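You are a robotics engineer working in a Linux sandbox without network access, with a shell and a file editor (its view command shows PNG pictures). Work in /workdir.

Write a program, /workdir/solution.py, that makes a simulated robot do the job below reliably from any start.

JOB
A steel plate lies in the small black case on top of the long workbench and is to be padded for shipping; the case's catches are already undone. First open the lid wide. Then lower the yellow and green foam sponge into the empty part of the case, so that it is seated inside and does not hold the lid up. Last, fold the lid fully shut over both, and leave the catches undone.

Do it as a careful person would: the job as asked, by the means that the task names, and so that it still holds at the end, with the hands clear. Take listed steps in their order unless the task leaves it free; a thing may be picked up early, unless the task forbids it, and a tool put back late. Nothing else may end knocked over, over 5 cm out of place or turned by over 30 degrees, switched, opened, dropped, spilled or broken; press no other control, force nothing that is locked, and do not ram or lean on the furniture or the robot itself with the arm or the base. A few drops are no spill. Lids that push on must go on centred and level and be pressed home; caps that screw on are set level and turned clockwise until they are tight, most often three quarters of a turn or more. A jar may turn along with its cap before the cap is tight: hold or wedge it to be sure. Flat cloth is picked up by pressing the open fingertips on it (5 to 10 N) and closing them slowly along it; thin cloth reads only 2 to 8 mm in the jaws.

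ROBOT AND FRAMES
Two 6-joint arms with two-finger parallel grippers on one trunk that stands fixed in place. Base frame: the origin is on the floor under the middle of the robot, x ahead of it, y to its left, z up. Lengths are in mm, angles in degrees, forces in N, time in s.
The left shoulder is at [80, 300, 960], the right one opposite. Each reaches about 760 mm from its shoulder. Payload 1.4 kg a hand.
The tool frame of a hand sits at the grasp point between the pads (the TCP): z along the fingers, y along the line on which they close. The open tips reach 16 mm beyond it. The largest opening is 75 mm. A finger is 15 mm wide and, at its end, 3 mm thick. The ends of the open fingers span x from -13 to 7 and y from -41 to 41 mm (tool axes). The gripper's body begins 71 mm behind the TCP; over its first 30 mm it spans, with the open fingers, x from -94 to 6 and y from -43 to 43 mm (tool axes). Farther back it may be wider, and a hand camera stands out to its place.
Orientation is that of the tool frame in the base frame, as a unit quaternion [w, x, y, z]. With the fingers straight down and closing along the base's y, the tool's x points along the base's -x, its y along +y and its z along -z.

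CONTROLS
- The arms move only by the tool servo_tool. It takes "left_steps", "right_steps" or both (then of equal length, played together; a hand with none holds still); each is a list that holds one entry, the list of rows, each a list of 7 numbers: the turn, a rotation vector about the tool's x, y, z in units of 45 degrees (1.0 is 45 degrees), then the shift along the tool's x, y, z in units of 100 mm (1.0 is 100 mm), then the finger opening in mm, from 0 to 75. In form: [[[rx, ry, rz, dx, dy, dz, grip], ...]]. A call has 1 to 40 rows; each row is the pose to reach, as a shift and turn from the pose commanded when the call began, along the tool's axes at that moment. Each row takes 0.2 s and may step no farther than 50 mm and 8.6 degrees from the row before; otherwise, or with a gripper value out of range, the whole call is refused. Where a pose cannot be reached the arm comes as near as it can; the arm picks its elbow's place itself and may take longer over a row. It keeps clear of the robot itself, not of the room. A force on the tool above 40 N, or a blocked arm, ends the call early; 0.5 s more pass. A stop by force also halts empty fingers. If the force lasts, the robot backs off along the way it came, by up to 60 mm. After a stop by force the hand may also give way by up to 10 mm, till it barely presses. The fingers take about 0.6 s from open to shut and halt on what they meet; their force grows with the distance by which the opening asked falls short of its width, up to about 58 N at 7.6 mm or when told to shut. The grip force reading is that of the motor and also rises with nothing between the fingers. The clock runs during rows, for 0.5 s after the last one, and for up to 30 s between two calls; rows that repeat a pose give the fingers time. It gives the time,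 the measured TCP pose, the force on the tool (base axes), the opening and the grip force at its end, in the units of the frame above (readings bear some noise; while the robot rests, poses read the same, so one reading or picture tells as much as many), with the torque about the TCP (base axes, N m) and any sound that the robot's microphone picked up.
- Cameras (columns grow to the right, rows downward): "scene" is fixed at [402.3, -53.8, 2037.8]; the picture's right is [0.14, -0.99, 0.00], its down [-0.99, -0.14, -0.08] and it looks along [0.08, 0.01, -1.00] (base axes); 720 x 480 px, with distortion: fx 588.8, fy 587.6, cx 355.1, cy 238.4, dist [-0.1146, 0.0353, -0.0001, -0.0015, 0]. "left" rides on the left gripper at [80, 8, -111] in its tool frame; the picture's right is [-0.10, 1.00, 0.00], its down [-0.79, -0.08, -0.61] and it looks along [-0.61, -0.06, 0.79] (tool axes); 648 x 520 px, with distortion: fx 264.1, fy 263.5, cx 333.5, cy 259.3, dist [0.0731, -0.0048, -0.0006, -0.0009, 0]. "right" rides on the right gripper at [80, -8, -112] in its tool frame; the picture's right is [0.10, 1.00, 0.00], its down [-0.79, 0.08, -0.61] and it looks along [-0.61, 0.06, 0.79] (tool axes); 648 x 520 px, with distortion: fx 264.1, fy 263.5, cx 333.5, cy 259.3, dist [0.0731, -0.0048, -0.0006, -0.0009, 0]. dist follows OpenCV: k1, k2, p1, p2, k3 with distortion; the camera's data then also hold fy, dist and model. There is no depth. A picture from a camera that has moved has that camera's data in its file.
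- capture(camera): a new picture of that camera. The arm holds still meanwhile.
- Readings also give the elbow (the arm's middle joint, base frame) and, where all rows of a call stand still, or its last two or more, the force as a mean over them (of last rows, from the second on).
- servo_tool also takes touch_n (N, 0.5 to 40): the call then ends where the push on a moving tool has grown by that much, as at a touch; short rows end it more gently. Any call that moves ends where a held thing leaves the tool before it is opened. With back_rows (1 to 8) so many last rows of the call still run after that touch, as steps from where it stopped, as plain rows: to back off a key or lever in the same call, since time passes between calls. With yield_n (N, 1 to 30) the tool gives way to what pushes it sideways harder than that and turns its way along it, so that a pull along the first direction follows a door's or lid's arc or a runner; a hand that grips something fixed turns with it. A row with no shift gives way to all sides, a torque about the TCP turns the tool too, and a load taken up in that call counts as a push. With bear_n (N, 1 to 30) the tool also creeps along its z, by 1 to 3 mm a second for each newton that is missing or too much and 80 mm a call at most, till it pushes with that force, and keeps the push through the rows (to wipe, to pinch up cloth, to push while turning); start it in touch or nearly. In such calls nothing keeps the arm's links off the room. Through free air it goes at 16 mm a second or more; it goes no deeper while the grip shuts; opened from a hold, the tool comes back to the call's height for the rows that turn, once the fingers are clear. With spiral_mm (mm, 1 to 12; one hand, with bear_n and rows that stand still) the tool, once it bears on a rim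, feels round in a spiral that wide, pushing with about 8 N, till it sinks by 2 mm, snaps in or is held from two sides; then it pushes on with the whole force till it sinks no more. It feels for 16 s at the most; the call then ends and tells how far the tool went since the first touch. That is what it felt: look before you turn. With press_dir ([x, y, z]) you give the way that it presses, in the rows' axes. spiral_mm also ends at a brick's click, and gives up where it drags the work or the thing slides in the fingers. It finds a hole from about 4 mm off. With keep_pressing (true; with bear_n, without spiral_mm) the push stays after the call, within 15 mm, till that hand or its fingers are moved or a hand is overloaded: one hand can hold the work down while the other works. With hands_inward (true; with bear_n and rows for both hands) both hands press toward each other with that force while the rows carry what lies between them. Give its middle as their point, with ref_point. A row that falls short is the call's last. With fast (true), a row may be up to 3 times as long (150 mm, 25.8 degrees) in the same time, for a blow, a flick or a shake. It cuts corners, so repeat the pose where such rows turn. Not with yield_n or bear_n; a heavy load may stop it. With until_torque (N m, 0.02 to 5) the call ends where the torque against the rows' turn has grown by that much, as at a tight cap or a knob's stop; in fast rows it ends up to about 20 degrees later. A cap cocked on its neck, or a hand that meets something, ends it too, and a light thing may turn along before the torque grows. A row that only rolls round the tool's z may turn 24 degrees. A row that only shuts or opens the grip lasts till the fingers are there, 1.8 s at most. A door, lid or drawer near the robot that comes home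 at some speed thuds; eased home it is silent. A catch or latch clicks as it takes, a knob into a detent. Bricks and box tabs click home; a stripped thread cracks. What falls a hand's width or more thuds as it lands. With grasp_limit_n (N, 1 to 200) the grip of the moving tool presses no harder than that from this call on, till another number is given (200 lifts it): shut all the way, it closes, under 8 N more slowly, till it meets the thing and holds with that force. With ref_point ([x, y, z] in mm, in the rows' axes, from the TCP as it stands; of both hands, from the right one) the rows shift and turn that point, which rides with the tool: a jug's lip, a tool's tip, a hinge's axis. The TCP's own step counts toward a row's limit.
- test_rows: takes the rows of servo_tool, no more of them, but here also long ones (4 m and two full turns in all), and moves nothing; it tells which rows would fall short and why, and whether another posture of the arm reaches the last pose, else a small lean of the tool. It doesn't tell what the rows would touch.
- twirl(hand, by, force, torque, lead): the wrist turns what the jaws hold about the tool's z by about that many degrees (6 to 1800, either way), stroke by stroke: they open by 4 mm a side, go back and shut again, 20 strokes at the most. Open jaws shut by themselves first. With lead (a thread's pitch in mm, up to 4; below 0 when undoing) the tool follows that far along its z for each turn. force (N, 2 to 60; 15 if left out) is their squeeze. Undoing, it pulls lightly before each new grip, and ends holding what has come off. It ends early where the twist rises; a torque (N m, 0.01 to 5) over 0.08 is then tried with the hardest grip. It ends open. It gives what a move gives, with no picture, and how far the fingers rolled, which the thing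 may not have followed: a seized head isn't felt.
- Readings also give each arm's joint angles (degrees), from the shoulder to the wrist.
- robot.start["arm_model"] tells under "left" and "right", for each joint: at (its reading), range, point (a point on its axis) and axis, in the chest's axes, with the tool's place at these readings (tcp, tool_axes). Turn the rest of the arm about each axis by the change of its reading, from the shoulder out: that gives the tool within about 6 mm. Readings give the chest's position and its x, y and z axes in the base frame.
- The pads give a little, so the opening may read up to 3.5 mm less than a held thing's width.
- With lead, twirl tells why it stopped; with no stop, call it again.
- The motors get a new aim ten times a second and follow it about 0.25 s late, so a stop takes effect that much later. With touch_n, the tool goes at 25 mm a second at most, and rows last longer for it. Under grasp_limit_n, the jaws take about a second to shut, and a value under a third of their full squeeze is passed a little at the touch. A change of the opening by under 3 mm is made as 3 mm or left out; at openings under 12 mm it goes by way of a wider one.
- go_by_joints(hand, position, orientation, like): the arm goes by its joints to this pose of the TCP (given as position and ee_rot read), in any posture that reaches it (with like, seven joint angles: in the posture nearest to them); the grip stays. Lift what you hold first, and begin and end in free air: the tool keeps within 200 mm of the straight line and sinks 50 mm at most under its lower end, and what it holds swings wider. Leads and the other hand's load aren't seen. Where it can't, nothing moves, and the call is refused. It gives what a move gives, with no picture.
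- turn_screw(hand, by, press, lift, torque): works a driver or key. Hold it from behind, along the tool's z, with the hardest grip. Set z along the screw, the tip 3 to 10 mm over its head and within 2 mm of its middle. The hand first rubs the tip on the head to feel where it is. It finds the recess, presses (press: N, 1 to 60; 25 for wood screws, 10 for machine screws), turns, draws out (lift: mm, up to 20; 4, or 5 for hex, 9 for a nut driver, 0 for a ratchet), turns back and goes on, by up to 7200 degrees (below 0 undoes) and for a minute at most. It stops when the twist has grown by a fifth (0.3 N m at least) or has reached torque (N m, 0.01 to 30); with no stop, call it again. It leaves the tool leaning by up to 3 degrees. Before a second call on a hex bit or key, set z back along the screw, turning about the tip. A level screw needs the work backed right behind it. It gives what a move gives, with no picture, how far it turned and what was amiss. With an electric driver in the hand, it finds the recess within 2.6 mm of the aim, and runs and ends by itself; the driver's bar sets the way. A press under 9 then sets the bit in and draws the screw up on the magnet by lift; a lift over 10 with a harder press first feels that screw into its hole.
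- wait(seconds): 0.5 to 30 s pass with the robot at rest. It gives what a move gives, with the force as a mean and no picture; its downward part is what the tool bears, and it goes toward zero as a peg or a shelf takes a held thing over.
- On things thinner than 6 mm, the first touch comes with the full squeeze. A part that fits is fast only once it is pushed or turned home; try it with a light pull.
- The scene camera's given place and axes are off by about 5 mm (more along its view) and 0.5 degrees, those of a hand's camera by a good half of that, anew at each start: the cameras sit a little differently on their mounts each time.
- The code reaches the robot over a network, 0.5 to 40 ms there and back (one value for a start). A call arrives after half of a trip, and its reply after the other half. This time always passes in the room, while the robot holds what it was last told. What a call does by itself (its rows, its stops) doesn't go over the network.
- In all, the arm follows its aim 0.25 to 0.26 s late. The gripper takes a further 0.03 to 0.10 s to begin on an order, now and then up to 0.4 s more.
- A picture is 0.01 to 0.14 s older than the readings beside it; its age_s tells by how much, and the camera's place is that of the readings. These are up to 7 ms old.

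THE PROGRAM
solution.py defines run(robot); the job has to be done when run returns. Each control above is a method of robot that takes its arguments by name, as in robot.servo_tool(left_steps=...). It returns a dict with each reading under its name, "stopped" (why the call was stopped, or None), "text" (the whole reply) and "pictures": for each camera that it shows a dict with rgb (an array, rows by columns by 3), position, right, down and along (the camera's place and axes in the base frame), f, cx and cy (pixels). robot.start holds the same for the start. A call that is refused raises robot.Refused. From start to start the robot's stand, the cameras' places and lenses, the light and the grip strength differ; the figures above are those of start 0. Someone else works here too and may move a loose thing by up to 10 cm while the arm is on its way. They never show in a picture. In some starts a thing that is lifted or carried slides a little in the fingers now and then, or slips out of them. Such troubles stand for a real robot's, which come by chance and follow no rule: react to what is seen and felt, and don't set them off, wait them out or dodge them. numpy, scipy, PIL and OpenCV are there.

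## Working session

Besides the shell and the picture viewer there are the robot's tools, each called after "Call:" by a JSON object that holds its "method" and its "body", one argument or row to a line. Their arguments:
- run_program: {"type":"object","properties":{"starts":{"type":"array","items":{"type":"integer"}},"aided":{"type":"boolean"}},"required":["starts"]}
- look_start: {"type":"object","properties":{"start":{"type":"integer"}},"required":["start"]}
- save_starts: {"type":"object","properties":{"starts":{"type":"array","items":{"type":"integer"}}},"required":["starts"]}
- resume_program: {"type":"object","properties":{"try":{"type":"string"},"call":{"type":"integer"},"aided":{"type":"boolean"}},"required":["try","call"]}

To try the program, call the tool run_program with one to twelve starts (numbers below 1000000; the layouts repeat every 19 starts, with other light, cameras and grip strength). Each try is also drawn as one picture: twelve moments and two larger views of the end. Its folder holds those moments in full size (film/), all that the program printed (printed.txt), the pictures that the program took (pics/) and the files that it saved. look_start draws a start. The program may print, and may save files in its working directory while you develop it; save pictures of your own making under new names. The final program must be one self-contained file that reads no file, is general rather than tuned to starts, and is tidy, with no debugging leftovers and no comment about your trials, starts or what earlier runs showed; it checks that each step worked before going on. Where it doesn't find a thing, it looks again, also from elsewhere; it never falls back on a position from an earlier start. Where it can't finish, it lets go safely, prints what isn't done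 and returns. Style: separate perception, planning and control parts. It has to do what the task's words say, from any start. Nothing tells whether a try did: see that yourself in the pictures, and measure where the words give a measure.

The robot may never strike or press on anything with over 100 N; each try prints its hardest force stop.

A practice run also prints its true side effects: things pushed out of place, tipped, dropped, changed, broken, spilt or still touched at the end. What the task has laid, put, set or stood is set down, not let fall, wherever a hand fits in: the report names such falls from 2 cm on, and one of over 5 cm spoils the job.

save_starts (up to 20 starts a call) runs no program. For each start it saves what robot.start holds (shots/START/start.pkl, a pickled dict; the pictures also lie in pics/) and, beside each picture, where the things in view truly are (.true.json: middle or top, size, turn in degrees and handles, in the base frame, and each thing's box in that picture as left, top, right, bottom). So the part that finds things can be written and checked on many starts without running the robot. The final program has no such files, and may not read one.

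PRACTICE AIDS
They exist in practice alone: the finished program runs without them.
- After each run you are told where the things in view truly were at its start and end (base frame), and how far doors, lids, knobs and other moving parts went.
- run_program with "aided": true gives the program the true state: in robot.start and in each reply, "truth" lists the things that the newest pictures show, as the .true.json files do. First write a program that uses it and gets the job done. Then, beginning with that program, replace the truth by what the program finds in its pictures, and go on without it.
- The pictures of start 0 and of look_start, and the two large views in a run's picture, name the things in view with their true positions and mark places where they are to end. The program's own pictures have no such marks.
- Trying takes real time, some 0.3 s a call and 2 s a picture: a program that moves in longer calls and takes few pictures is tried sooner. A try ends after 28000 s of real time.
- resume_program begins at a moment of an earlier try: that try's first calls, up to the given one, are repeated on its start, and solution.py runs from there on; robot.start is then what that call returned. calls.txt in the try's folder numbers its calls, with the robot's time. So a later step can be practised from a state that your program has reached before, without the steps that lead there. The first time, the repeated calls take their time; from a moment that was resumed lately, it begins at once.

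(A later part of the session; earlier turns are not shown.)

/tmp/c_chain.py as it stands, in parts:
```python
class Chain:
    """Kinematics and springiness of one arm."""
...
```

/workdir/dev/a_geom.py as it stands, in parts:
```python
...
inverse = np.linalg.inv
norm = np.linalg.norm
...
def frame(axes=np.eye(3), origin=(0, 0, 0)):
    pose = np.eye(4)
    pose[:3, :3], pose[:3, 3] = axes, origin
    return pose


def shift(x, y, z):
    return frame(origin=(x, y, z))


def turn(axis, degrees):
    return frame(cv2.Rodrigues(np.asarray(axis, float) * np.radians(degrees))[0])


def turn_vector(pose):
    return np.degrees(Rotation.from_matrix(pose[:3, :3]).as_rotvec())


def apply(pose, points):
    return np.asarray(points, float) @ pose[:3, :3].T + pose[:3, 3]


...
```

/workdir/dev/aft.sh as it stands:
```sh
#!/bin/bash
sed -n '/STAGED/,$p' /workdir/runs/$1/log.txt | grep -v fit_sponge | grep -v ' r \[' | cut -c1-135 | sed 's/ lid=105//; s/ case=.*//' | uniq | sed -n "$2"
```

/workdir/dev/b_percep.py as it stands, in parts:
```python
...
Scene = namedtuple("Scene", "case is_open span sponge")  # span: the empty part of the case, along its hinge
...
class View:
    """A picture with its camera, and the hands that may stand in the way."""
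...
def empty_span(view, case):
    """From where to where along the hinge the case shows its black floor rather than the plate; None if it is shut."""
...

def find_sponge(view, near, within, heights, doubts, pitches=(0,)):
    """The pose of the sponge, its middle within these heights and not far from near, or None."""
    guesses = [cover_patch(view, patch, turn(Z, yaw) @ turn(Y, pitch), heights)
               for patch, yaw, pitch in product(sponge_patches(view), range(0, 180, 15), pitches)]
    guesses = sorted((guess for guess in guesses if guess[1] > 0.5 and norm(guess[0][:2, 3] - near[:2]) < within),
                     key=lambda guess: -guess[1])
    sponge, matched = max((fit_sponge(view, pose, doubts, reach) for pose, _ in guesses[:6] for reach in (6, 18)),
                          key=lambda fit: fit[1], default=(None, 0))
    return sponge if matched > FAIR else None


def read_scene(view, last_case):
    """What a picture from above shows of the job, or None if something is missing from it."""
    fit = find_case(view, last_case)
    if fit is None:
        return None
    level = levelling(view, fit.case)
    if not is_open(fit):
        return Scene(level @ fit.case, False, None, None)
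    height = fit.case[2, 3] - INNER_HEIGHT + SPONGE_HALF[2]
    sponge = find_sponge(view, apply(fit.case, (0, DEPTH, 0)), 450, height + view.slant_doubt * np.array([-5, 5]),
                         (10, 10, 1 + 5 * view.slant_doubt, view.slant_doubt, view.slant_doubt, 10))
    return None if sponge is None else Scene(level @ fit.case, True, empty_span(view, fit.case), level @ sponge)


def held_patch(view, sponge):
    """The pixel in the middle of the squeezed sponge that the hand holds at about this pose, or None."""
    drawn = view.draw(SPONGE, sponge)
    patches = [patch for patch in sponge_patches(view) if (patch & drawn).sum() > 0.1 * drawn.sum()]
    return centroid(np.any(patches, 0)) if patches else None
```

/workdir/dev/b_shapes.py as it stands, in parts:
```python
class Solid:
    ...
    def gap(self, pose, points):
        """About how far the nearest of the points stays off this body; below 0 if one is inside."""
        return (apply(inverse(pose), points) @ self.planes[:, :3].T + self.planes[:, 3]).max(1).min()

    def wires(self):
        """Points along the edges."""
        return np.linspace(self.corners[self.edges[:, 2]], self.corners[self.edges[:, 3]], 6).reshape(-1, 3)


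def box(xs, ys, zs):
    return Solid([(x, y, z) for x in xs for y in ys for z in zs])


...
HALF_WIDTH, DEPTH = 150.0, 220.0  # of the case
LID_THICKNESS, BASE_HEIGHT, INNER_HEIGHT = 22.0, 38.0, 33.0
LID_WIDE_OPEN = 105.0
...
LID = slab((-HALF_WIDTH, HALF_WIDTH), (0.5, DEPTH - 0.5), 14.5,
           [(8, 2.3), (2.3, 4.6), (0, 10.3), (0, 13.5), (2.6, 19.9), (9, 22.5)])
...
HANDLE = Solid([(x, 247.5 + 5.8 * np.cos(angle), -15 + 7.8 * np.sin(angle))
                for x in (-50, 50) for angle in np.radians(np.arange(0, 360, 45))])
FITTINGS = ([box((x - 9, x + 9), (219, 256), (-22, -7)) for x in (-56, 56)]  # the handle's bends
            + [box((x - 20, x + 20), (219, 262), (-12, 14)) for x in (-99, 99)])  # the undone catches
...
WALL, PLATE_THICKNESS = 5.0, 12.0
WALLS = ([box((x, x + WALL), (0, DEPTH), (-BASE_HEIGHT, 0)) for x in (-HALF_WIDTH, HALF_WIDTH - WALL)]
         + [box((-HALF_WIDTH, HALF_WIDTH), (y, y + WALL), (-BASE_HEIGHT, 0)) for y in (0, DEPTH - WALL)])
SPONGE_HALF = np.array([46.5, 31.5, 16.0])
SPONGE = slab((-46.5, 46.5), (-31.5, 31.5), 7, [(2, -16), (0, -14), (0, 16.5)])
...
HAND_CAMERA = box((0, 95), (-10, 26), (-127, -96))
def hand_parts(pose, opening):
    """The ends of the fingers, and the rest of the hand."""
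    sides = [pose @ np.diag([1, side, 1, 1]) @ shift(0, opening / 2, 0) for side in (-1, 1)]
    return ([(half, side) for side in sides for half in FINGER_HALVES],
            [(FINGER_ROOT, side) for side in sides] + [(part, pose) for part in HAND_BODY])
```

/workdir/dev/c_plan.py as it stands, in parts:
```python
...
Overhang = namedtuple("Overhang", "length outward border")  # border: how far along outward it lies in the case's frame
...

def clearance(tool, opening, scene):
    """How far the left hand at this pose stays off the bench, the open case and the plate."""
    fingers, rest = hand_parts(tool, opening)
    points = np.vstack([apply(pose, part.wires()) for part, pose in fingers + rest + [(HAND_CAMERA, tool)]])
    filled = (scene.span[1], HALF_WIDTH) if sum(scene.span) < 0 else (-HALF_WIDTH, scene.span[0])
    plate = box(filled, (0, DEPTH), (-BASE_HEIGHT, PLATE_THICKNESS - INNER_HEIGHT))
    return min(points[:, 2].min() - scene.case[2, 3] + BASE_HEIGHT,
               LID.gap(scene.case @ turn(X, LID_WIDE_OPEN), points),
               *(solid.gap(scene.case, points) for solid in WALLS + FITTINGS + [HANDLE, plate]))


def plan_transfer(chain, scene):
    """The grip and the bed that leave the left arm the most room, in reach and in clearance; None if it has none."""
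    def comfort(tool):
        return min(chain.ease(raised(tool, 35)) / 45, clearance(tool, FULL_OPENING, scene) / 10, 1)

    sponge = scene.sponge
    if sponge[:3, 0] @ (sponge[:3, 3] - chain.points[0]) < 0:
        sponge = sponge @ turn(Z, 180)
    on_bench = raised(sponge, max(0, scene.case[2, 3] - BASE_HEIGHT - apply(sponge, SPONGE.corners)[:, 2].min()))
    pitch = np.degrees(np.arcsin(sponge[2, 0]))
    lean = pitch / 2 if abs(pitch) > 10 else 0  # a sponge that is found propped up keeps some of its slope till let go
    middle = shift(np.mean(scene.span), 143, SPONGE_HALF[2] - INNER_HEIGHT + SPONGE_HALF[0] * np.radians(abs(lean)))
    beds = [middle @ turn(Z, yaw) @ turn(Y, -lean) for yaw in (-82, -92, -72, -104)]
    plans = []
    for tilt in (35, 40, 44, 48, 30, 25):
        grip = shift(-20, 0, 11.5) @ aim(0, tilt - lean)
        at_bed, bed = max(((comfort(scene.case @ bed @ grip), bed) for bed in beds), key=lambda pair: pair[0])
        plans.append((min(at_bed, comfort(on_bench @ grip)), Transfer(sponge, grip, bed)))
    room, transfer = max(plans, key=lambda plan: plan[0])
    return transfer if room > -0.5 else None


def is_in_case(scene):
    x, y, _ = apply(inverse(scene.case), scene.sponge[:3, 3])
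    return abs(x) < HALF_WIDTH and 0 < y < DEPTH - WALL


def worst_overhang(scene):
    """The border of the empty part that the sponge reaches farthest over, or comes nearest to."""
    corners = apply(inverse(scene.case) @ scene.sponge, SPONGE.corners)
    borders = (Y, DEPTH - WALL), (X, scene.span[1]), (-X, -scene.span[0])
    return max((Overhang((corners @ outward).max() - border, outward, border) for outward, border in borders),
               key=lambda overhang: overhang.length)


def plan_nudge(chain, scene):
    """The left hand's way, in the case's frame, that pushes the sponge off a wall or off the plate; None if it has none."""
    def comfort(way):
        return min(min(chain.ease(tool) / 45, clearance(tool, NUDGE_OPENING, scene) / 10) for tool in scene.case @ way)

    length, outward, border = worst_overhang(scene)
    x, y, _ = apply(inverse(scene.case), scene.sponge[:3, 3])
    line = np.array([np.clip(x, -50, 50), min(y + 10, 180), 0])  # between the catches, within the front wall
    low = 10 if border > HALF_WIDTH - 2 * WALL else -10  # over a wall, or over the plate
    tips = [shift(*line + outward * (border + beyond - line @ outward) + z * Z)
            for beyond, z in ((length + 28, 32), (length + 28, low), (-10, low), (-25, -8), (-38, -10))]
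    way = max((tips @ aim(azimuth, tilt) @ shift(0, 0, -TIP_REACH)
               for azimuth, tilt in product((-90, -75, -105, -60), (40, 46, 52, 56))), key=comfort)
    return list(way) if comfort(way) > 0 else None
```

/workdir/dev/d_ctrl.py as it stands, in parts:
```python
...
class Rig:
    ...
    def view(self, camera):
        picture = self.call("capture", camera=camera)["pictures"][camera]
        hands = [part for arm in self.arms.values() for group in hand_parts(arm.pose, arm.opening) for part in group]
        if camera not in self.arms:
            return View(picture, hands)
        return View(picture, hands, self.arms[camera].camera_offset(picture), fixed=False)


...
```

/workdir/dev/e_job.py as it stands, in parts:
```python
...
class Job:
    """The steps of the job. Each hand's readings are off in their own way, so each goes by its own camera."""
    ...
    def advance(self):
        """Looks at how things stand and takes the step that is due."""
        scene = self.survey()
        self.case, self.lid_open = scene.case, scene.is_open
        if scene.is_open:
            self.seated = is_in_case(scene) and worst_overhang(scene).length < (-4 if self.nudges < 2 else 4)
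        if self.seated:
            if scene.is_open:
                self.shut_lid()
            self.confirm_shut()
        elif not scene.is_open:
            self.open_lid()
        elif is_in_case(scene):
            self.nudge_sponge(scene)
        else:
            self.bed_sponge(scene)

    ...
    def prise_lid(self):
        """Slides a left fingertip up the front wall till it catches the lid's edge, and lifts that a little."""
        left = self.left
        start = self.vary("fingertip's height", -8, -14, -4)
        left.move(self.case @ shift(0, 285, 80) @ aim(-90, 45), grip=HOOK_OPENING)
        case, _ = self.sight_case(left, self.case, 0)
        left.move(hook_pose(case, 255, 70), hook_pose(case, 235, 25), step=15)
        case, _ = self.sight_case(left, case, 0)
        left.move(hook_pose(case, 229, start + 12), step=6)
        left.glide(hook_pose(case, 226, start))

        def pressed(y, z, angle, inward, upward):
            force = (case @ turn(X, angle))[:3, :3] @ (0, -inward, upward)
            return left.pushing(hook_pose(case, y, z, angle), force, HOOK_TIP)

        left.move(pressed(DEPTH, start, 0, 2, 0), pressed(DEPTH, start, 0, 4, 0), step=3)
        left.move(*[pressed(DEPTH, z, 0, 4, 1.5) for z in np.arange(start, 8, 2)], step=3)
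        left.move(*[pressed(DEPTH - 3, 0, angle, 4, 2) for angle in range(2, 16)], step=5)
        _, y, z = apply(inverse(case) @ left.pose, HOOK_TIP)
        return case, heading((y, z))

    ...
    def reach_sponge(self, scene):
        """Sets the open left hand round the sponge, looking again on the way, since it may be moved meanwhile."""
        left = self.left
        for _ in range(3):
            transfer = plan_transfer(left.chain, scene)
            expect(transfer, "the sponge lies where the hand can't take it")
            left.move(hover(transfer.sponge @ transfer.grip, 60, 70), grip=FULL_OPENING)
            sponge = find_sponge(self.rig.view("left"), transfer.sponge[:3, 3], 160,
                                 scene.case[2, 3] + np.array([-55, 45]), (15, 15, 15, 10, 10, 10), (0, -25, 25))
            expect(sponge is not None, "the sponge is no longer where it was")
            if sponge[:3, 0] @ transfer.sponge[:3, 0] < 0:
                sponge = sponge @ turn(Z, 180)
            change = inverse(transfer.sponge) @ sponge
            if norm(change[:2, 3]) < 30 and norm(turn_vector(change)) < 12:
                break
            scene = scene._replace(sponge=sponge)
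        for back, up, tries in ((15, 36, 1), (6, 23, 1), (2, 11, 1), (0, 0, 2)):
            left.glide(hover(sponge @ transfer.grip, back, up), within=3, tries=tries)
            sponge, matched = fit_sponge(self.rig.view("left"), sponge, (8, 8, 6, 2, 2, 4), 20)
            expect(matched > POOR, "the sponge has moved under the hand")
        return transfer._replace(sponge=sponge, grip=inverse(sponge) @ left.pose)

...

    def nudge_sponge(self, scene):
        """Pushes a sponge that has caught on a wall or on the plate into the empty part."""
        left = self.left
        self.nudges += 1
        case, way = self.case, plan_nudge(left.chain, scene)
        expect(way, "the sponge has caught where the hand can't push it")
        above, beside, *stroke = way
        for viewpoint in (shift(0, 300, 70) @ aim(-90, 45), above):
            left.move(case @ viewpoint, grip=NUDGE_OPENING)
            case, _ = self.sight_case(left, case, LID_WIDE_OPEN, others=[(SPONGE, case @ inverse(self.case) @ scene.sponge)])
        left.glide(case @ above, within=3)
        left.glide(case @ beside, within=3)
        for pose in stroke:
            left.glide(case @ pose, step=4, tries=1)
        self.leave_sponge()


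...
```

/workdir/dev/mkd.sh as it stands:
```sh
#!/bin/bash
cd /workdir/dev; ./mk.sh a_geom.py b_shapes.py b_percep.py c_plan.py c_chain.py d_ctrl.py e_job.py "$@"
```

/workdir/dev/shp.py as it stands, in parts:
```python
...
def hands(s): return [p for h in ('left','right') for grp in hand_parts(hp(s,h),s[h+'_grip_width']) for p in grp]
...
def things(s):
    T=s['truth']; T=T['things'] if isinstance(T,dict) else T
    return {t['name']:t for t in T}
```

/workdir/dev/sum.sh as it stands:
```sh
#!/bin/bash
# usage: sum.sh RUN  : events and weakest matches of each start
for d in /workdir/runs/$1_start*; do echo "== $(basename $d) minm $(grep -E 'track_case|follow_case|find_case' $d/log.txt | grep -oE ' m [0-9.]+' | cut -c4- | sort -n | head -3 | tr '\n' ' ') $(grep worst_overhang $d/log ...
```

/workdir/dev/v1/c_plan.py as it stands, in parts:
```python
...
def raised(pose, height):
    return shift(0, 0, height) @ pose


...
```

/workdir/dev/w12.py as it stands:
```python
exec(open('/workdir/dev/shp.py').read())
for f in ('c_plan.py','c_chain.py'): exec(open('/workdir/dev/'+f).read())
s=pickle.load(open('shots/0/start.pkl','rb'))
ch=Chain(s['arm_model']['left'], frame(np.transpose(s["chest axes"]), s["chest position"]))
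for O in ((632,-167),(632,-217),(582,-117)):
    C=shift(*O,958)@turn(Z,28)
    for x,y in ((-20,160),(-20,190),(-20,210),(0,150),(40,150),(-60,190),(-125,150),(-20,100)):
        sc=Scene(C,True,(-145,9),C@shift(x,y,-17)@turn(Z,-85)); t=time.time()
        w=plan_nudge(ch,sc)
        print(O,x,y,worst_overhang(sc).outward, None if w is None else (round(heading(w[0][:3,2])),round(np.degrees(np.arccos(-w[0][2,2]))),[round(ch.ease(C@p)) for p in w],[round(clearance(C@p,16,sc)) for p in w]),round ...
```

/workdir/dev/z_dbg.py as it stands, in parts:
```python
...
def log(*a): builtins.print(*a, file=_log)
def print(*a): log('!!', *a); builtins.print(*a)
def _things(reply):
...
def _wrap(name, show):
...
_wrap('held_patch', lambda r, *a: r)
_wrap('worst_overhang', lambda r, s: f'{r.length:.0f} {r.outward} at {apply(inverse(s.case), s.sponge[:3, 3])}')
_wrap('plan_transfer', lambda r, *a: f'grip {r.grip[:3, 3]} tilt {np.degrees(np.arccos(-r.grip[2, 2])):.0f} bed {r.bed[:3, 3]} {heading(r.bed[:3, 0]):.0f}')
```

View /tmp/a.png

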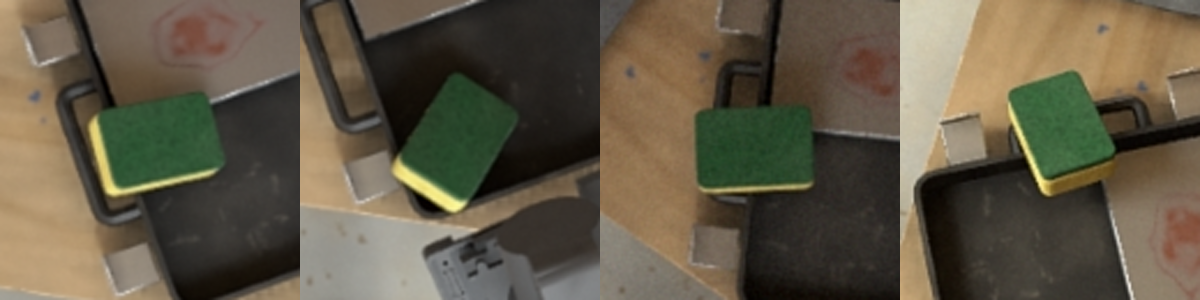

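```bash
cd /workdir; dev/aft.sh 026_start0 '33,60p' | cut -c1-110; python3 - <<'E'
p='dev/c_plan.py'; s=open(p).read()
a=s.index("def clearance"); b=s.index("def plan_transfer")
s=s[:a]+'''def obstacles(scene):
    """The solids of the case's lower half, with the plate."""
    filled = (scene.span[1], HALF_WIDTH) if sum(scene.span) < 0 else (-HALF_WIDTH, scene.span[0])
    return WALLS + FITTINGS + [HANDLE, box(filled, (0, DEPTH), (-BASE_HEIGHT, PLATE_THICKNESS - INNER_HEIGHT))]


def clearance(tool, opening, scene):
    """How far the left hand at this pose stays off the bench, the open case and the plate."""
    fingers, rest = hand_parts(tool, opening)
    points = np.vstack([apply(pose, part.wires()) for part, pose in fingers + rest + [(HAND_CAMERA, tool)]])
    return min(points[:, 2].min() - scene.case[2, 3] + BASE_HEIGHT,
               LID.gap(scene.case @ turn(X, LID_WIDE_OPEN), points),
               *(solid.gap(scene.case, points) for solid in obstacles(scene)))


def rested(sponge, scene):
    """The sponge, raised as far as it would else reach into the bench or the case."""
    points = apply(scene.case, np.vstack([solid.wires() for solid in obstacles(scene)]))
    sunk = scene.case[2, 3] - BASE_HEIGHT - apply(sponge, SPONGE.corners)[:, 2].min()
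    return raised(sponge, max(0, sunk, *(rise for rise in range(0, 60, 2) if SPONGE.gap(raised(sponge, rise), points) < 0)))


'''+s[b:]
s=s.replace('''    on_bench = raised(sponge, max(0, scene.case[2, 3] - BASE_HEIGHT - apply(sponge, SPONGE.corners)[:, 2].min()))
''','')
s=s.replace("comfort(on_bench @ grip)","comfort(rested(sponge, scene) @ grip)")
a=s.index("def worst_overhang"); b=s.index("def plan_nudge")
s=s[:a]+'''def find_overhang(scene, margin):
    """A border of the empty part that the sponge doesn't keep this margin from, the front wall first; else None."""
    corners = apply(inverse(scene.case) @ scene.sponge, SPONGE.corners)
    overhangs = [Overhang((corners @ outward).max() - border, outward, border)
                 for outward, border in ((Y, DEPTH - WALL), (X, scene.span[1]), (-X, -scene.span[0]))]
    return next((overhang for overhang in overhangs if overhang.length > -margin), None)


'''+s[b:]
s=s.replace("def plan_nudge(chain, scene):","def plan_nudge(chain, scene, overhang):").replace("= worst_overhang(scene)","= overhang")
open(p,'w').write(s)
p='dev/e_job.py'; s=open(p).read()
s=s.replace('''            self.seated = is_in_case(scene) and worst_overhang(scene).length < (-4 if self.nudges < 2 else 4)
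''','''            overhang = find_overhang(scene, 3 if self.nudges < 3 else -4)
            self.seated = is_in_case(scene) and not overhang
''')
s=s.replace("self.nudge_sponge(scene)","self.nudge_sponge(scene, overhang)").replace("def nudge_sponge(self, scene):","def nudge_sponge(self, scene, overhang):").replace("plan_nudge(left.chain, scene)","plan_nudge(left.chain, scene, overhang)")
s=s.replace('''        left = self.left
        for _ in range(3):
            transfer = plan_transfer(left.chain, scene)
''','''        left = self.left
        sponge = rested(scene.sponge, scene)
        for _ in range(3):
            transfer = plan_transfer(left.chain, scene._replace(sponge=sponge))
''').replace('''            scene = scene._replace(sponge=sponge)
''','')
open(p,'w').write(s)
p='dev/b_percep.py'; s=open(p).read()
a=s.index("    height = fit.case[2, 3] - INNER"); b=s.index("def held_patch")
s=s[:a]+'''    heights = fit.case[2, 3] - INNER_HEIGHT + SPONGE_HALF[2] + view.slant_doubt * np.array([-5, 5])
    for pitches, slant in (((0,), view.slant_doubt), ((-25, 25), 15)):
        doubts = (10, 10, 1 + 5 * view.slant_doubt, slant, slant, 10)
        sponge = find_sponge(view, apply(fit.case, (0, DEPTH, 0)), 450, heights, doubts, pitches)
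        if sponge is not None:
            return Scene(level @ fit.case, True, empty_span(view, fit.case), level @ sponge)
    return None


'''+s[b:]
s=s.replace("doubts, pitches=(0,)):","doubts, pitches):")
open(p,'w').write(s)
p='dev/z_dbg.py'; s=open(p).read()
s=s.replace("""_wrap('worst_overhang', lambda r, s: f'{r.length:.0f} {r.outward} at {apply(inverse(s.case), s.sponge[:3, 3])}')""","""_wrap('is_in_case', lambda r, s: f'{r} at {apply(inverse(s.case), s.sponge[:3, 3])} {find_overhang(s, 3)}')""")
open(p,'w').write(s)
E
sed -i 's/grep worst_overhang/grep is_in_case/' dev/sum.sh
cat > dev/w14.py <<'E'
exec(open('/workdir/dev/shp.py').read())
for f in ('c_plan.py','c_chain.py'): exec(open('/workdir/dev/'+f).read())
for d in ('026_start0','026_start2','026_start5','023_start2'):
    s=pickle.load(open(sorted(glob.glob(f'runs/{d}/snap*_scene.pkl'))[-1],'rb')); v=View(s['pictures']['scene'],hands(s))
    ch=Chain(s['arm_model']['left'], frame(np.transpose(s["chest axes"]), s["chest position"]))
    C=shift(*((582,-117) if d[-1] in '25' else (632,-167)),958)@turn(Z,28)
    sc=read_scene(v,C)
    if sc is None: print(d,None); continue
    R=rested(sc.sponge,sc); tr=plan_transfer(ch,sc._replace(sponge=R))
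    print(d,apply(inverse(sc.case),R[:3,3]),turn_vector(R),is_in_case(sc),find_overhang(sc,3),tr is not None, things(s)['sponge']['centre'])
E
python3 dev/w14.py
```

```text
#87 t155.0 l [488  -3 999] e[-1  1  4] 0.8 g15.0/0.1 el67 sp=[464,-49,960],y66,p17,r4
#88 t157.5 l [496 -19 974] e[-1  1  7] 0.7 g14.9/0.1 el67 sp=[466,-54,959],y66,p10,r7
#89 t159.0 l [504 -29 967] e[1 2 4] 0.8 g15.0/0.1 el63 sp=[468,-63,958],y66,p2,r8
#90 t161.8 l [ 483   10 1018] e[ 3 -3 -5] 0.3 g15.0/0.1 el64 sp=[468,-63,958],y66,p2,r8
#91 t166.2 l [ 271  396 1017] e[ 1 -4  2] 0.7 g74.8/0.1 el106 sp=[468,-63,958],y66,p2,r8
    find_case [ 641.3 -170.9  944.5] 28.0 ang 105 m 0.93
#93 t169.7 l [ 369  131 1116] e[-1  1  1] 0.1 g74.8/0.1 el64 sp=[468,-63,958],y66,p2,r8
    find_case [ 642.2 -171.3  942.2] 28.0 ang 105 m 0.95
    find_case [ 651.3 -164.9  979.9] 30.8 ang 105 m 0.91
#96 t173.9 l [ 269  399 1017] e[-1 -1  2] 0.3 g74.8/0.1 el106 sp=[468,-63,958],y66,p2,r8
    find_case [ 641.3 -170.8  944.9] 27.9 ang 105 m 0.92
    find_case [ 634.  -169.7  962.6] 26.6 ang 105 m 0.99
!! Starting the step over: the case, the plate or the sponge is not to be seen.
    find_case [ 641.3 -170.9  944.4] 28.0 ang 105 m 0.92
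#102 t185.1 l [ 372  130 1117] e[2 0 2] 0.2 g74.8/0.0 el63 sp=[468,-63,958],y66,p2,r8
    find_case [ 641.5 -171.   943.8] 28.0 ang 105 m 0.94
    find_case [ 650.9 -165.2  979.8] 30.8 ang 105 m 0.93
#105 t189.5 l [ 269  401 1017] e[-1  1  2] 0.4 g74.8/0.1 el106 sp=[468,-63,958],y66,p2,r8
    find_case [ 641.3 -170.8  944.6] 27.9 ang 105 m 0.92
    find_case [ 634.3 -169.3  962.2] 26.7 ang 105 m 0.99
!! Starting the step over: the case, the plate or the sponge is not to be seen.
026_start0 [-94.99 167.33  27.06] [-30.18  22.19 150.64] True Overhang(length=np.float64(7.2363776927124945), outward=array([0., 1., 0.]), border=215.0) True [468.0, -63.0, 958.0]
026_start2 [-10.32 221.73  15.07] [  0.    -0.   125.38] False Overhang(length=np.float64(55.96915547748637), outward=array([0., 1., 0.]), border=215.0) True [465.0, 66.0, 974.0]
026_start5 [-14.07 240.46  15.06] [ -0.     0.   127.41] False Overhang(length=np.float64(75.26399894120902), outward=array([0., 1., 0.]), border=215.0) True [459.0, 72.0, 973.0]
023_start2 [ -8.83 267.88   9.06] [-31.6    2.89 142.06] False Overhang(length=np.float64(108.78782398990893), outward=array([0., 1., 0.]), border=215.0) True [443.0, 108.0, 960.0]
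```

```bash
cd /workdir; python3 - <<'E'
p='dev/c_plan.py'; s=open(p).read()
s=s.replace('''    line = np.array([np.clip(x, -50, 50), min(y + 10, 180), 0])  # between the catches, within the front wall
    low = 10 if border > HALF_WIDTH - 2 * WALL else -10  # over a wall, or over the plate
''','''    line = np.array([np.clip(x, -120, 120), min(y + 10, 180), 0])
    over_plate, over_catch = border < HALF_WIDTH - 2 * WALL, outward @ Y > 0 and abs(x) > 55
    low = -10 if over_plate else 21 if over_catch else 10
''').replace("((length + 28, 32),","((length + 28, low + 35),")
open(p,'w').write(s)
E
sed -i 's/w=plan_nudge(ch,sc)/o=find_overhang(sc,3); w=plan_nudge(ch,sc,o)/; s/worst_overhang(sc).outward/o.outward/; s/(-60,190)/(-90,190)/' dev/w12.py; python3 dev/w12.py | cut -c1-110;  dev/mkd.sh z_dbg.py y_drop.py
```

```text
(632, -167) -20 160 [1. 0. 0.] (-75, 46, [41, 52, 58, 59, 61], [27, 7, 7, 13, 11]) 1.0
(632, -167) -20 190 [0. 1. 0.] (-90, 40, [37, 45, 40, 43, 41], [45, 16, 6, 7, 13]) 0.6
(632, -167) -20 210 [0. 1. 0.] (-90, 40, [38, 46, 40, 43, 41], [45, 26, 6, 7, 13]) 0.6
(632, -167) 0 150 [1. 0. 0.] (-60, 46, [30, 45, 59, 60, 61], [29, 7, 7, 8, 8]) 1.3
(632, -167) 40 150 [1. 0. 0.] (-75, 52, [14, 38, 70, 71, 73], [26, 5, 7, 14, 12]) 1.3
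(632, -167) -90 190 [0. 1. 0.] (-90, 40, [41, 49, 46, 51, 50], [38, 6, 7, 4, 8]) 0.7
(632, -167) -125 150 [-1. -0. -0.] (-90, 40, [42, 50, 47, 50, 49], [41, 24, 6, 10, 15]) 0.8
(632, -167) -20 100 [1. 0. 0.] None 1.6
(632, -217) -20 160 [1. 0. 0.] (-75, 52, [46, 55, 66, 69, 70], [26, 7, 7, 10, 8]) 1.3
(632, -217) -20 190 [0. 1. 0.] (-90, 40, [37, 45, 36, 38, 33], [45, 16, 6, 7, 13]) 0.7
(632, -217) -20 210 [0. 1. 0.] (-90, 40, [38, 47, 36, 38, 33], [45, 26, 6, 7, 13]) 0.9
(632, -217) 0 150 [1. 0. 0.] (-75, 52, [28, 43, 62, 65, 68], [27, 5, 7, 14, 12]) 1.4
(632, -217) 40 150 [1. 0. 0.] (-75, 56, [12, 37, 70, 73, 75], [26, 2, 6, 10, 9]) 2.1
(632, -217) -90 190 [0. 1. 0.] (-90, 40, [41, 49, 43, 47, 46], [38, 6, 7, 4, 8]) 0.6
(632, -217) -125 150 [-1. -0. -0.] (-90, 40, [34, 44, 41, 44, 44], [41, 24, 6, 10, 15]) 0.6
(632, -217) -20 100 [1. 0. 0.] None 2.3
(582, -117) -20 160 [1. 0. 0.] (-90, 40, [33, 42, 48, 50, 51], [29, 7, 7, 13, 15]) 0.6
(582, -117) -20 190 [0. 1. 0.] (-90, 40, [40, 48, 48, 51, 51], [45, 16, 6, 7, 13]) 0.7
(582, -117) -20 210 [0. 1. 0.] (-90, 40, [39, 47, 48, 51, 51], [45, 26, 6, 7, 13]) 0.6
(582, -117) 0 150 [1. 0. 0.] (-75, 40, [38, 47, 54, 55, 57], [31, 7, 7, 14, 21]) 0.8
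(582, -117) 40 150 [1. 0. 0.] (-60, 40, [36, 46, 57, 57, 58], [31, 7, 7, 15, 13]) 0.9
(582, -117) -90 190 [0. 1. 0.] (-90, 40, [42, 50, 51, 57, 57], [38, 6, 7, 4, 8]) 0.6
(582, -117) -125 150 [-1. -0. -0.] (-90, 40, [49, 57, 55, 58, 57], [41, 24, 6, 10, 15]) 0.6
(582, -117) -20 100 [1. 0. 0.] (-90, 46, [37, 47, 54, 56, 58], [20, 6, 7, 12, 8]) 0.6
```

Call:
{"method": "run_program", "body": {
  "starts": [0,2,5,7],
  "aided": true
}}

```text
start 0: the program ran to its end; ended at 162 s after 92 calls; force stops 0; side effects: none; picture: runs/027_start0/film.png
truly, at the start (base frame, mm): small socket case lid middle [580.0, -70.0, 969.0], turned to -0.0 degrees (shut 0.0, open 105.0); sponge middle [470.0, 140.0, 936.0]; oily rag middle [518.0, 280.0, 924.0], its own corners [[613.0, 382.0, 923.0], [417.0, 376.0, 925.0], [422.0, 179.0, 924.0], [619.0, 182.0, 923.0]], 100% lying open; small socket case right catch middle [428.0, 4.0, 953.0], turned to 80.0 degrees (shut 0.0, open 80.0); bench mat middle [492.0, -601.0, 920.0], its own corners [[624.0, -347.0, 923.0], [376.0, -347.0, 903.0], [377.0, -847.0, 892.0], [617.0, -848.0, 923.0]], 96% lying open; small socket case middle [571.0, -53.0, 939.0], turned -152.0 degrees; small socket case left catch middle [603.0, 97.0, 953.0], turned to 80.0 degrees (shut 0.0, open 80.0); steel plate middle [641.0, -38.0, 931.0], turned -62.0 degrees; nailer case left catch middle [546.0, -181.0, 540.0], turned to -0.0 degrees (shut 0.0, open 80.0); nailer case right catch middle [546.0, -459.0, 540.0], turned to -0.0 degrees (shut 0.0, open 80.0)
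truly, at the end (base frame, mm): small socket case lid middle [650.0, -202.0, 1061.0], turned to 105.0 degrees (shut 0.0, open 105.0); sponge middle [513.0, -81.0, 941.0]; small socket case top [580.0, -70.0, 925.0], turned -152.0 degrees; oily rag middle [518.0, 280.0, 924.0], its own corners [[613.0, 382.0, 923.0], [417.0, 376.0, 925.0], [422.0, 179.0, 924.0], [619.0, 182.0, 923.0]], 100% lying open; bench mat middle [492.0, -601.0, 920.0], its own corners [[624.0, -347.0, 923.0], [376.0, -347.0, 903.0], [377.0, -847.0, 892.0], [617.0, -848.0, 923.0]], 96% lying open; small socket case right catch middle [428.0, 4.0, 953.0], turned to 80.0 degrees (shut 0.0, open 80.0)
truly, parts that move: small socket case lid turns from 0 (shut) to 105 (open) degrees: -0 at the start, -0 to 105 on the way, 105 at the end; small socket case right catch turns from 0 (shut) to 80 (open) degrees: 80 at the start, 80 to 80 on the way, 80 at the end; small socket case left catch turns from 0 (shut) to 80 (open) degrees: 80 at the start, 80 to 80 on the way, 80 at the end; nailer case left catch turns from 0 (shut) to 80 (open) degrees: -0 at the start, -0 to -0 on the way, -0 at the end; nailer case right catch turns from 0 (shut) to 80 (open) degrees: -0 at the start, -0 to -0 on the way, -0 at the end; palm sander switch turns from 0 (shut) to 50 (open) degrees: -0 at the start, -0 to -0 on the way, -0 at the end
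Starting the step over: staged drop.
Starting the step over: something is in the left hand's way.

start 2: the program ran to its end; ended at 166 s after 86 calls; force stops 0; side effects: none; picture: runs/027_start2/film.png
truly, at the start (base frame, mm): small socket case lid middle [530.0, -20.0, 969.0], turned to -0.0 degrees (shut 0.0, open 105.0); sponge middle [420.0, 190.0, 936.0]; oily rag middle [468.0, 330.0, 924.0], its own corners [[563.0, 432.0, 923.0], [367.0, 426.0, 925.0], [372.0, 229.0, 924.0], [569.0, 232.0, 923.0]], 100% lying open; bench mat middle [442.0, -551.0, 920.0], its own corners [[574.0, -297.0, 923.0], [326.0, -297.0, 903.0], [327.0, -797.0, 892.0], [567.0, -798.0, 923.0]], 96% lying open; small socket case right catch middle [378.0, 54.0, 953.0], turned to 80.0 degrees (shut 0.0, open 80.0); small socket case left catch middle [553.0, 147.0, 953.0], turned to 80.0 degrees (shut 0.0, open 80.0); small socket case middle [521.0, -3.0, 939.0], turned -152.0 degrees; paper cut list middle [710.0, 360.0, 920.0], its own corners [[787.0, 519.0, 920.0], [575.0, 474.0, 920.0], [633.0, 201.0, 920.0], [845.0, 246.0, 920.0]], 100% lying open
truly, at the end (base frame, mm): small socket case lid middle [600.0, -152.0, 1061.0], turned to 105.0 degrees (shut 0.0, open 105.0); sponge middle [459.0, -31.0, 941.0]; small socket case top [530.0, -20.0, 925.0], turned -152.0 degrees; oily rag middle [468.0, 330.0, 924.0], its own corners [[563.0, 432.0, 923.0], [367.0, 426.0, 925.0], [372.0, 229.0, 924.0], [569.0, 232.0, 923.0]], 100% lying open; bench mat middle [442.0, -551.0, 920.0], its own corners [[574.0, -297.0, 923.0], [326.0, -297.0, 903.0], [327.0, -797.0, 892.0], [567.0, -798.0, 923.0]], 96% lying open; small socket case right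 catch middle [378.0, 54.0, 953.0], turned to 80.0 degrees (shut 0.0, open 80.0); small socket case left catch middle [553.0, 147.0, 953.0], turned to 80.0 degrees (shut 0.0, open 80.0); palm sander switch middle [520.0, 764.0, 1022.0], turned to -0.0 degrees (shut 0.0, open 50.0)
truly, parts that move: small socket case lid turns from 0 (shut) to 105 (open) degrees: -0 at the start, -0 to 105 on the way, 105 at the end; small socket case right catch turns from 0 (shut) to 80 (open) degrees: 80 at the start, 80 to 80 on the way, 80 at the end; small socket case left catch turns from 0 (shut) to 80 (open) degrees: 80 at the start, 80 to 80 on the way, 80 at the end; palm sander switch turns from 0 (shut) to 50 (open) degrees: -0 at the start, -0 to -0 on the way, -0 at the end
Starting the step over: staged drop.

start 5: the program ran to its end; ended at 172 s after 91 calls; force stops 0; side effects: none; picture: runs/027_start5/film.png
truly, at the start (base frame, mm): small socket case lid middle [530.0, -20.0, 969.0], turned to -0.0 degrees (shut 0.0, open 105.0); sponge middle [420.0, 190.0, 936.0]; oily rag middle [468.0, 330.0, 924.0], its own corners [[563.0, 432.0, 923.0], [367.0, 426.0, 925.0], [372.0, 229.0, 924.0], [569.0, 232.0, 923.0]], 100% lying open; bench mat middle [442.0, -551.0, 920.0], its own corners [[574.0, -297.0, 923.0], [326.0, -297.0, 903.0], [327.0, -797.0, 892.0], [567.0, -798.0, 923.0]], 96% lying open; small socket case right catch middle [378.0, 54.0, 953.0], turned to 80.0 degrees (shut 0.0, open 80.0); small socket case left catch middle [553.0, 147.0, 953.0], turned to 80.0 degrees (shut 0.0, open 80.0); small socket case middle [521.0, -3.0, 939.0], turned -152.0 degrees; steel plate middle [591.0, 12.0, 931.0], turned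 -62.0 degrees; paper cut list middle [710.0, 360.0, 920.0], its own corners [[787.0, 519.0, 920.0], [575.0, 474.0, 920.0], [633.0, 201.0, 920.0], [845.0, 246.0, 920.0]], 100% lying open
truly, at the end (base frame, mm): small socket case lid middle [600.0, -152.0, 1061.0], turned to 105.0 degrees (shut 0.0, open 105.0); sponge middle [442.0, -25.0, 941.0]; small socket case top [530.0, -20.0, 925.0], turned -152.0 degrees; oily rag middle [468.0, 330.0, 924.0], its own corners [[563.0, 432.0, 923.0], [367.0, 426.0, 925.0], [372.0, 229.0, 924.0], [569.0, 232.0, 923.0]], 100% lying open; bench mat middle [442.0, -551.0, 920.0], its own corners [[574.0, -297.0, 923.0], [326.0, -297.0, 903.0], [327.0, -797.0, 892.0], [567.0, -798.0, 923.0]], 96% lying open; small socket case right catch middle [378.0, 54.0, 953.0], turned to 80.0 degrees (shut 0.0, open 80.0); small socket case left catch middle [553.0, 147.0, 953.0], turned to 80.0 degrees (shut 0.0, open 80.0)
truly, parts that move: small socket case lid turns from 0 (shut) to 105 (open) degrees: -0 at the start, -0 to 105 on the way, 105 at the end; small socket case right catch turns from 0 (shut) to 80 (open) degrees: 80 at the start, 80 to 80 on the way, 80 at the end; small socket case left catch turns from 0 (shut) to 80 (open) degrees: 80 at the start, 80 to 80 on the way, 80 at the end; palm sander switch turns from 0 (shut) to 50 (open) degrees: -0 at the start, -0 to -0 on the way, -0 at the end
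Starting the step over: staged drop.

start 7: the program ran to its end; ended at 181 s after 94 calls; force stops 0; side effects: none; picture: runs/027_start7/film.png
truly, at the start (base frame, mm): small socket case lid middle [580.0, -120.0, 969.0], turned to -0.0 degrees (shut 0.0, open 105.0); sponge middle [470.0, 90.0, 936.0]; oily rag middle [518.0, 230.0, 924.0], its own corners [[613.0, 332.0, 923.0], [417.0, 326.0, 925.0], [422.0, 129.0, 924.0], [619.0, 132.0, 923.0]], 100% lying open; small socket case right catch middle [428.0, -46.0, 953.0], turned to 80.0 degrees (shut 0.0, open 80.0); small socket case middle [571.0, -103.0, 939.0], turned -152.0 degrees; bench mat middle [492.0, -651.0, 920.0], its own corners [[624.0, -397.0, 923.0], [376.0, -397.0, 903.0], [377.0, -897.0, 892.0], [617.0, -898.0, 923.0]], 96% lying open; small socket case left catch middle [603.0, 47.0, 953.0], turned to 80.0 degrees (shut 0.0, open 80.0); nailer case left catch middle [546.0, -231.0, 540.0], turned to -0.0 degrees (shut 0.0, open 80.0)
truly, at the end (base frame, mm): small socket case lid middle [650.0, -252.0, 1061.0], turned to 105.0 degrees (shut 0.0, open 105.0); sponge middle [518.0, -126.0, 941.0]; small socket case top [580.0, -120.0, 925.0], turned -152.0 degrees; oily rag middle [518.0, 230.0, 924.0], its own corners [[613.0, 332.0, 923.0], [417.0, 326.0, 925.0], [422.0, 129.0, 924.0], [619.0, 132.0, 923.0]], 100% lying open; bench mat middle [492.0, -651.0, 920.0], its own corners [[624.0, -397.0, 923.0], [376.0, -397.0, 903.0], [377.0, -897.0, 892.0], [617.0, -898.0, 923.0]], 96% lying open; small socket case right catch middle [428.0, -46.0, 953.0], turned to 80.0 degrees (shut 0.0, open 80.0); palm sander switch middle [570.0, 664.0, 1022.0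], turned to -0.0 degrees (shut 0.0, open 50.0); small socket case middle [571.0, -103.0, 939.0], turned -152.0 degrees; palm sander middle [540.0, 746.0, 998.0], turned 20.0 degrees; sander pad middle [551.0, 721.0, 930.0], turned to 0.0 degrees (shut 0.0, open 360.0)
truly, parts that move: small socket case lid turns from 0 (shut) to 105 (open) degrees: -0 at the start, -0 to 105 on the way, 105 at the end; small socket case right catch turns from 0 (shut) to 80 (open) degrees: 80 at the start, 80 to 80 on the way, 80 at the end; small socket case left catch turns from 0 (shut) to 80 (open) degrees: 80 at the start, 80 to 80 on the way, 80 at the end; nailer case left catch turns from 0 (shut) to 80 (open) degrees: -0 at the start, -0 to -0 on the way, -0 at the end; palm sander switch turns from 0 (shut) to 50 (open) degrees: -0 at the start, -0 to -0 on the way, -0 at the end; sander pad turns from 0 (shut) to 360 (open) degrees: 0 at the start, 0 to 0 on the way, 0 at the end
Starting the step over: staged drop.
```

```bash
cd /workdir; dev/aft.sh 027_start0 '1p;7,34p' | cut -c1-120; dev/aft.sh 027_start7 '1p;7,14p' | cut -c1-120; grep -hE "is_in_case" runs/027_start7/log.txt | uniq | cut -c1-130
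```

```text
!! STAGED DROP at y 204
    find_case [ 641.7 -171.   943.2] 27.9 ang 105 m 0.90
    is_in_case True at [ -3.3 184.9 -17. ] Overhang(length=np.float64(16.540730823716444), outward=array([0., 1., 0.]), 
#64 t116.3 l [ 498   96 1030] e[0 2 2] 0.5 g17.6/0.0 el73 sp=[536,-5,966],y30,p0,r3
    track_case [-0.1 -0.4  4.7] [-2.   0.   0.9] ang 105.0 m 0.98 tcp [  1.  302.5  67. ]
#66 t117.3 l [ 509   66 1023] e[-2  0  2] 1.0 g17.6/0.0 el63 sp=[536,-5,966],y30,p0,r3
    track_case [-1.5  0.6 -1.5] [-0.3 -0.   0.1] ang 105.0 m 0.99 tcp [ -3.8 269.4  61. ]
#68 t118.4 l [ 509   66 1023] e[-2  0  6] 0.7 g17.6/0.0 el63 sp=[536,-5,966],y30,p0,r3
#69 t119.3 l [ 509   66 1021] e[-2  0  6] 0.6 g17.6/0.0 el63 sp=[536,-5,966],y30,p0,r3
#70 t121.2 l [509  65 976] e[-1  0 -3] 0.7 g17.6/0.1 el72 sp=[536,-5,966],y30,p0,r3
#71 t122.3 l [508  65 978] e[-2  1 -7] 0.9 g17.6/0.0 el72 sp=[536,-5,966],y30,p0,r3
#72 t123.2 l [509  65 986] e[-2  1 -5] 0.6 g17.6/0.1 el70 sp=[536,-5,966],y30,p0,r3
#73 t126.8 l [538  16 996] e[1 1 4] 0.8 g14.6/0.1 el49 sp=[542,-30,948],y23,p-10,r1
#74 t129.1 l [543   4 982] e[ 2  2 17] 1.6 g14.6/0.1 el50 sp=[542,-40,947],y19,p-11,r-1
#75 t130.8 l [548  -9 975] e[ 1  1 25] 2.4 g14.6/0.2 el48 sp=[540,-53,945],y11,p-13,r-0
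!! Starting the step over: something is in the left hand's way.
#76 t131.5 l [546  -9 977] e[-2  0  2] 0.5 g14.6/0.2 el49 sp=[533,-57,944],y5,p-2,r10
#77 t133.2 l [ 531   26 1013] e[ 3 -2 -5] 0.8 g14.6/0.0 el52 sp=[534,-56,941],y10,p0,r0
#78 t137.7 l [ 274  399 1015] e[ 4 -1  0] 0.5 g75.0/0.0 el106 sp=[534,-56,941],y10,p0,r0
    find_case [ 641.4 -171.   944.2] 27.9 ang 105 m 0.95
    is_in_case True at [-31.5 143.  -16.9] Overhang(length=np.float64(0.34343294310852457), outward=array([1., 0., 0.]),
#80 t142.9 l [ 498   96 1027] e[-1  2 -1] 0.6 g18.0/0.0 el73 sp=[534,-56,941],y10,p0,r0
    track_case [-0.4 -0.7  4.4] [-2.   0.1  0.9] ang 105.0 m 0.99 tcp [  0.7 302.7  64.3]
#82 t144.8 l [ 594   -7 1006] e[-1  1  6] 0.3 g15.0/0.2 el49 sp=[534,-56,941],y10,p0,r0
    track_case [-1.8 -1.   1.1] [-1.3 -0.1 -0.7] ang 105.0 m 0.89 tcp [ 38.  166.4  39.4]
#84 t145.8 l [594  -9 990] e[ 1  2 -6] 1.2 g15.0/0.0 el52 sp=[534,-56,941],y10,p0,r0
#85 t146.9 l [ 594  -10 1001] e[ 2  1 -5] 0.4 g15.0/0.0 el50 sp=[534,-56,941],y10,p0,r0
#86 t148.8 l [593 -13 964] e[ 2 -1 -8] 0.6 g15.0/0.0 el60 sp=[534,-56,941],y10,p0,r0
#87 t151.6 l [558 -28 968] e[ 0  1 -8] 1.0 g15.0/0.0 el70 sp=[523,-68,941],y22,p-24,r0
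!! STAGED DROP at y 235
    find_case [ 641.6 -230.2  953.4] 28.2 ang 105 m 0.84
    is_in_case False at [-12.6 243.5 -16.9] Overhang(length=np.float64(75.1950019526501), outward=array([0., 1., 0.]), b
    plan_transfer grip [-20.    0.   11.5] tilt 48 bed [-68. 143. -17.] -92
#65 t140.2 l [ 476   54 1056] e[0 4 1] 0.8 g74.5/0.0 el73 sp=[500,-8,968],y25,p2,r1
    plan_transfer grip [-20.    0.   11.5] tilt 40 bed [-68.  143.  -10.5] -82
#67 t142.4 l [ 470   60 1050] e[ 2  0 -4] 0.8 g74.5/0.0 el89 sp=[500,-8,968],y25,p2,r1
#69 t145.9 l [ 487   26 1029] e[0 2 5] 0.5 g74.5/0.1 el90 sp=[500,-8,968],y25,p2,r1
#71 t147.7 l [ 491   10 1009] e[0 2 7] 0.7 g74.5/0.0 el91 sp=[500,-8,968],y25,p2,r1
    is_in_case False at [  2.2 348.2 -17. ] Overhang(length=np.float64(180.15373703124516), outward=array([0., 1., 0.]), border=21
    is_in_case False at [-12.6 243.5 -16.9] Overhang(length=np.float64(75.1950019526501), outward=array([0., 1., 0.]), border=215.
    is_in_case True at [-55.2 130.5 -16.9] None
```

```bash
cd /workdir; cat > dev/y_move.py <<'E'


# staged move: falsify one survey, as if the thing had been moved after it
import zlib
_survey = Job.survey; _seen = []
PLAN = {0: (1, 'sponge', 90), 1: (1, 'sponge', 180), 2: (0, 'case', 0), 3: (0, 'case', 270), 4: (2, 'case', 0), 5: (1, 'case', 90)}
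def survey(self):
    scene = _survey(self); _seen.append(1)
    crc = zlib.crc32(self.rig.robot.start['pictures']['scene']['rgb'].tobytes())
    t = [x for x in _things(self.rig.robot.start) if x['name'] == 'sponge'][0]['centre']
    k = MATCH(self.rig.robot.start)
    stage, what, azimuth = PLAN[k]
    if len(_seen) == stage + 1:
        off = shift(*scene.case[:3, :3] @ turn(Z, azimuth)[:3, 0] * 100)
        log('!! STAGED LIE', stage, what, azimuth)
        scene = scene._replace(**{what: off @ getattr(scene, what)})
    return scene
Job.survey = survey
def MATCH(start):
    eye = start['pictures']['scene']['position']
    return min(PLAN, key=lambda n: norm(pickle.load(open(f'/workdir/shots/{n}/start.pkl', 'rb'))['pictures']['scene']['position'] - eye))
E
dev/mkd.sh z_dbg.py y_move.py
```

```text
(no output)
```

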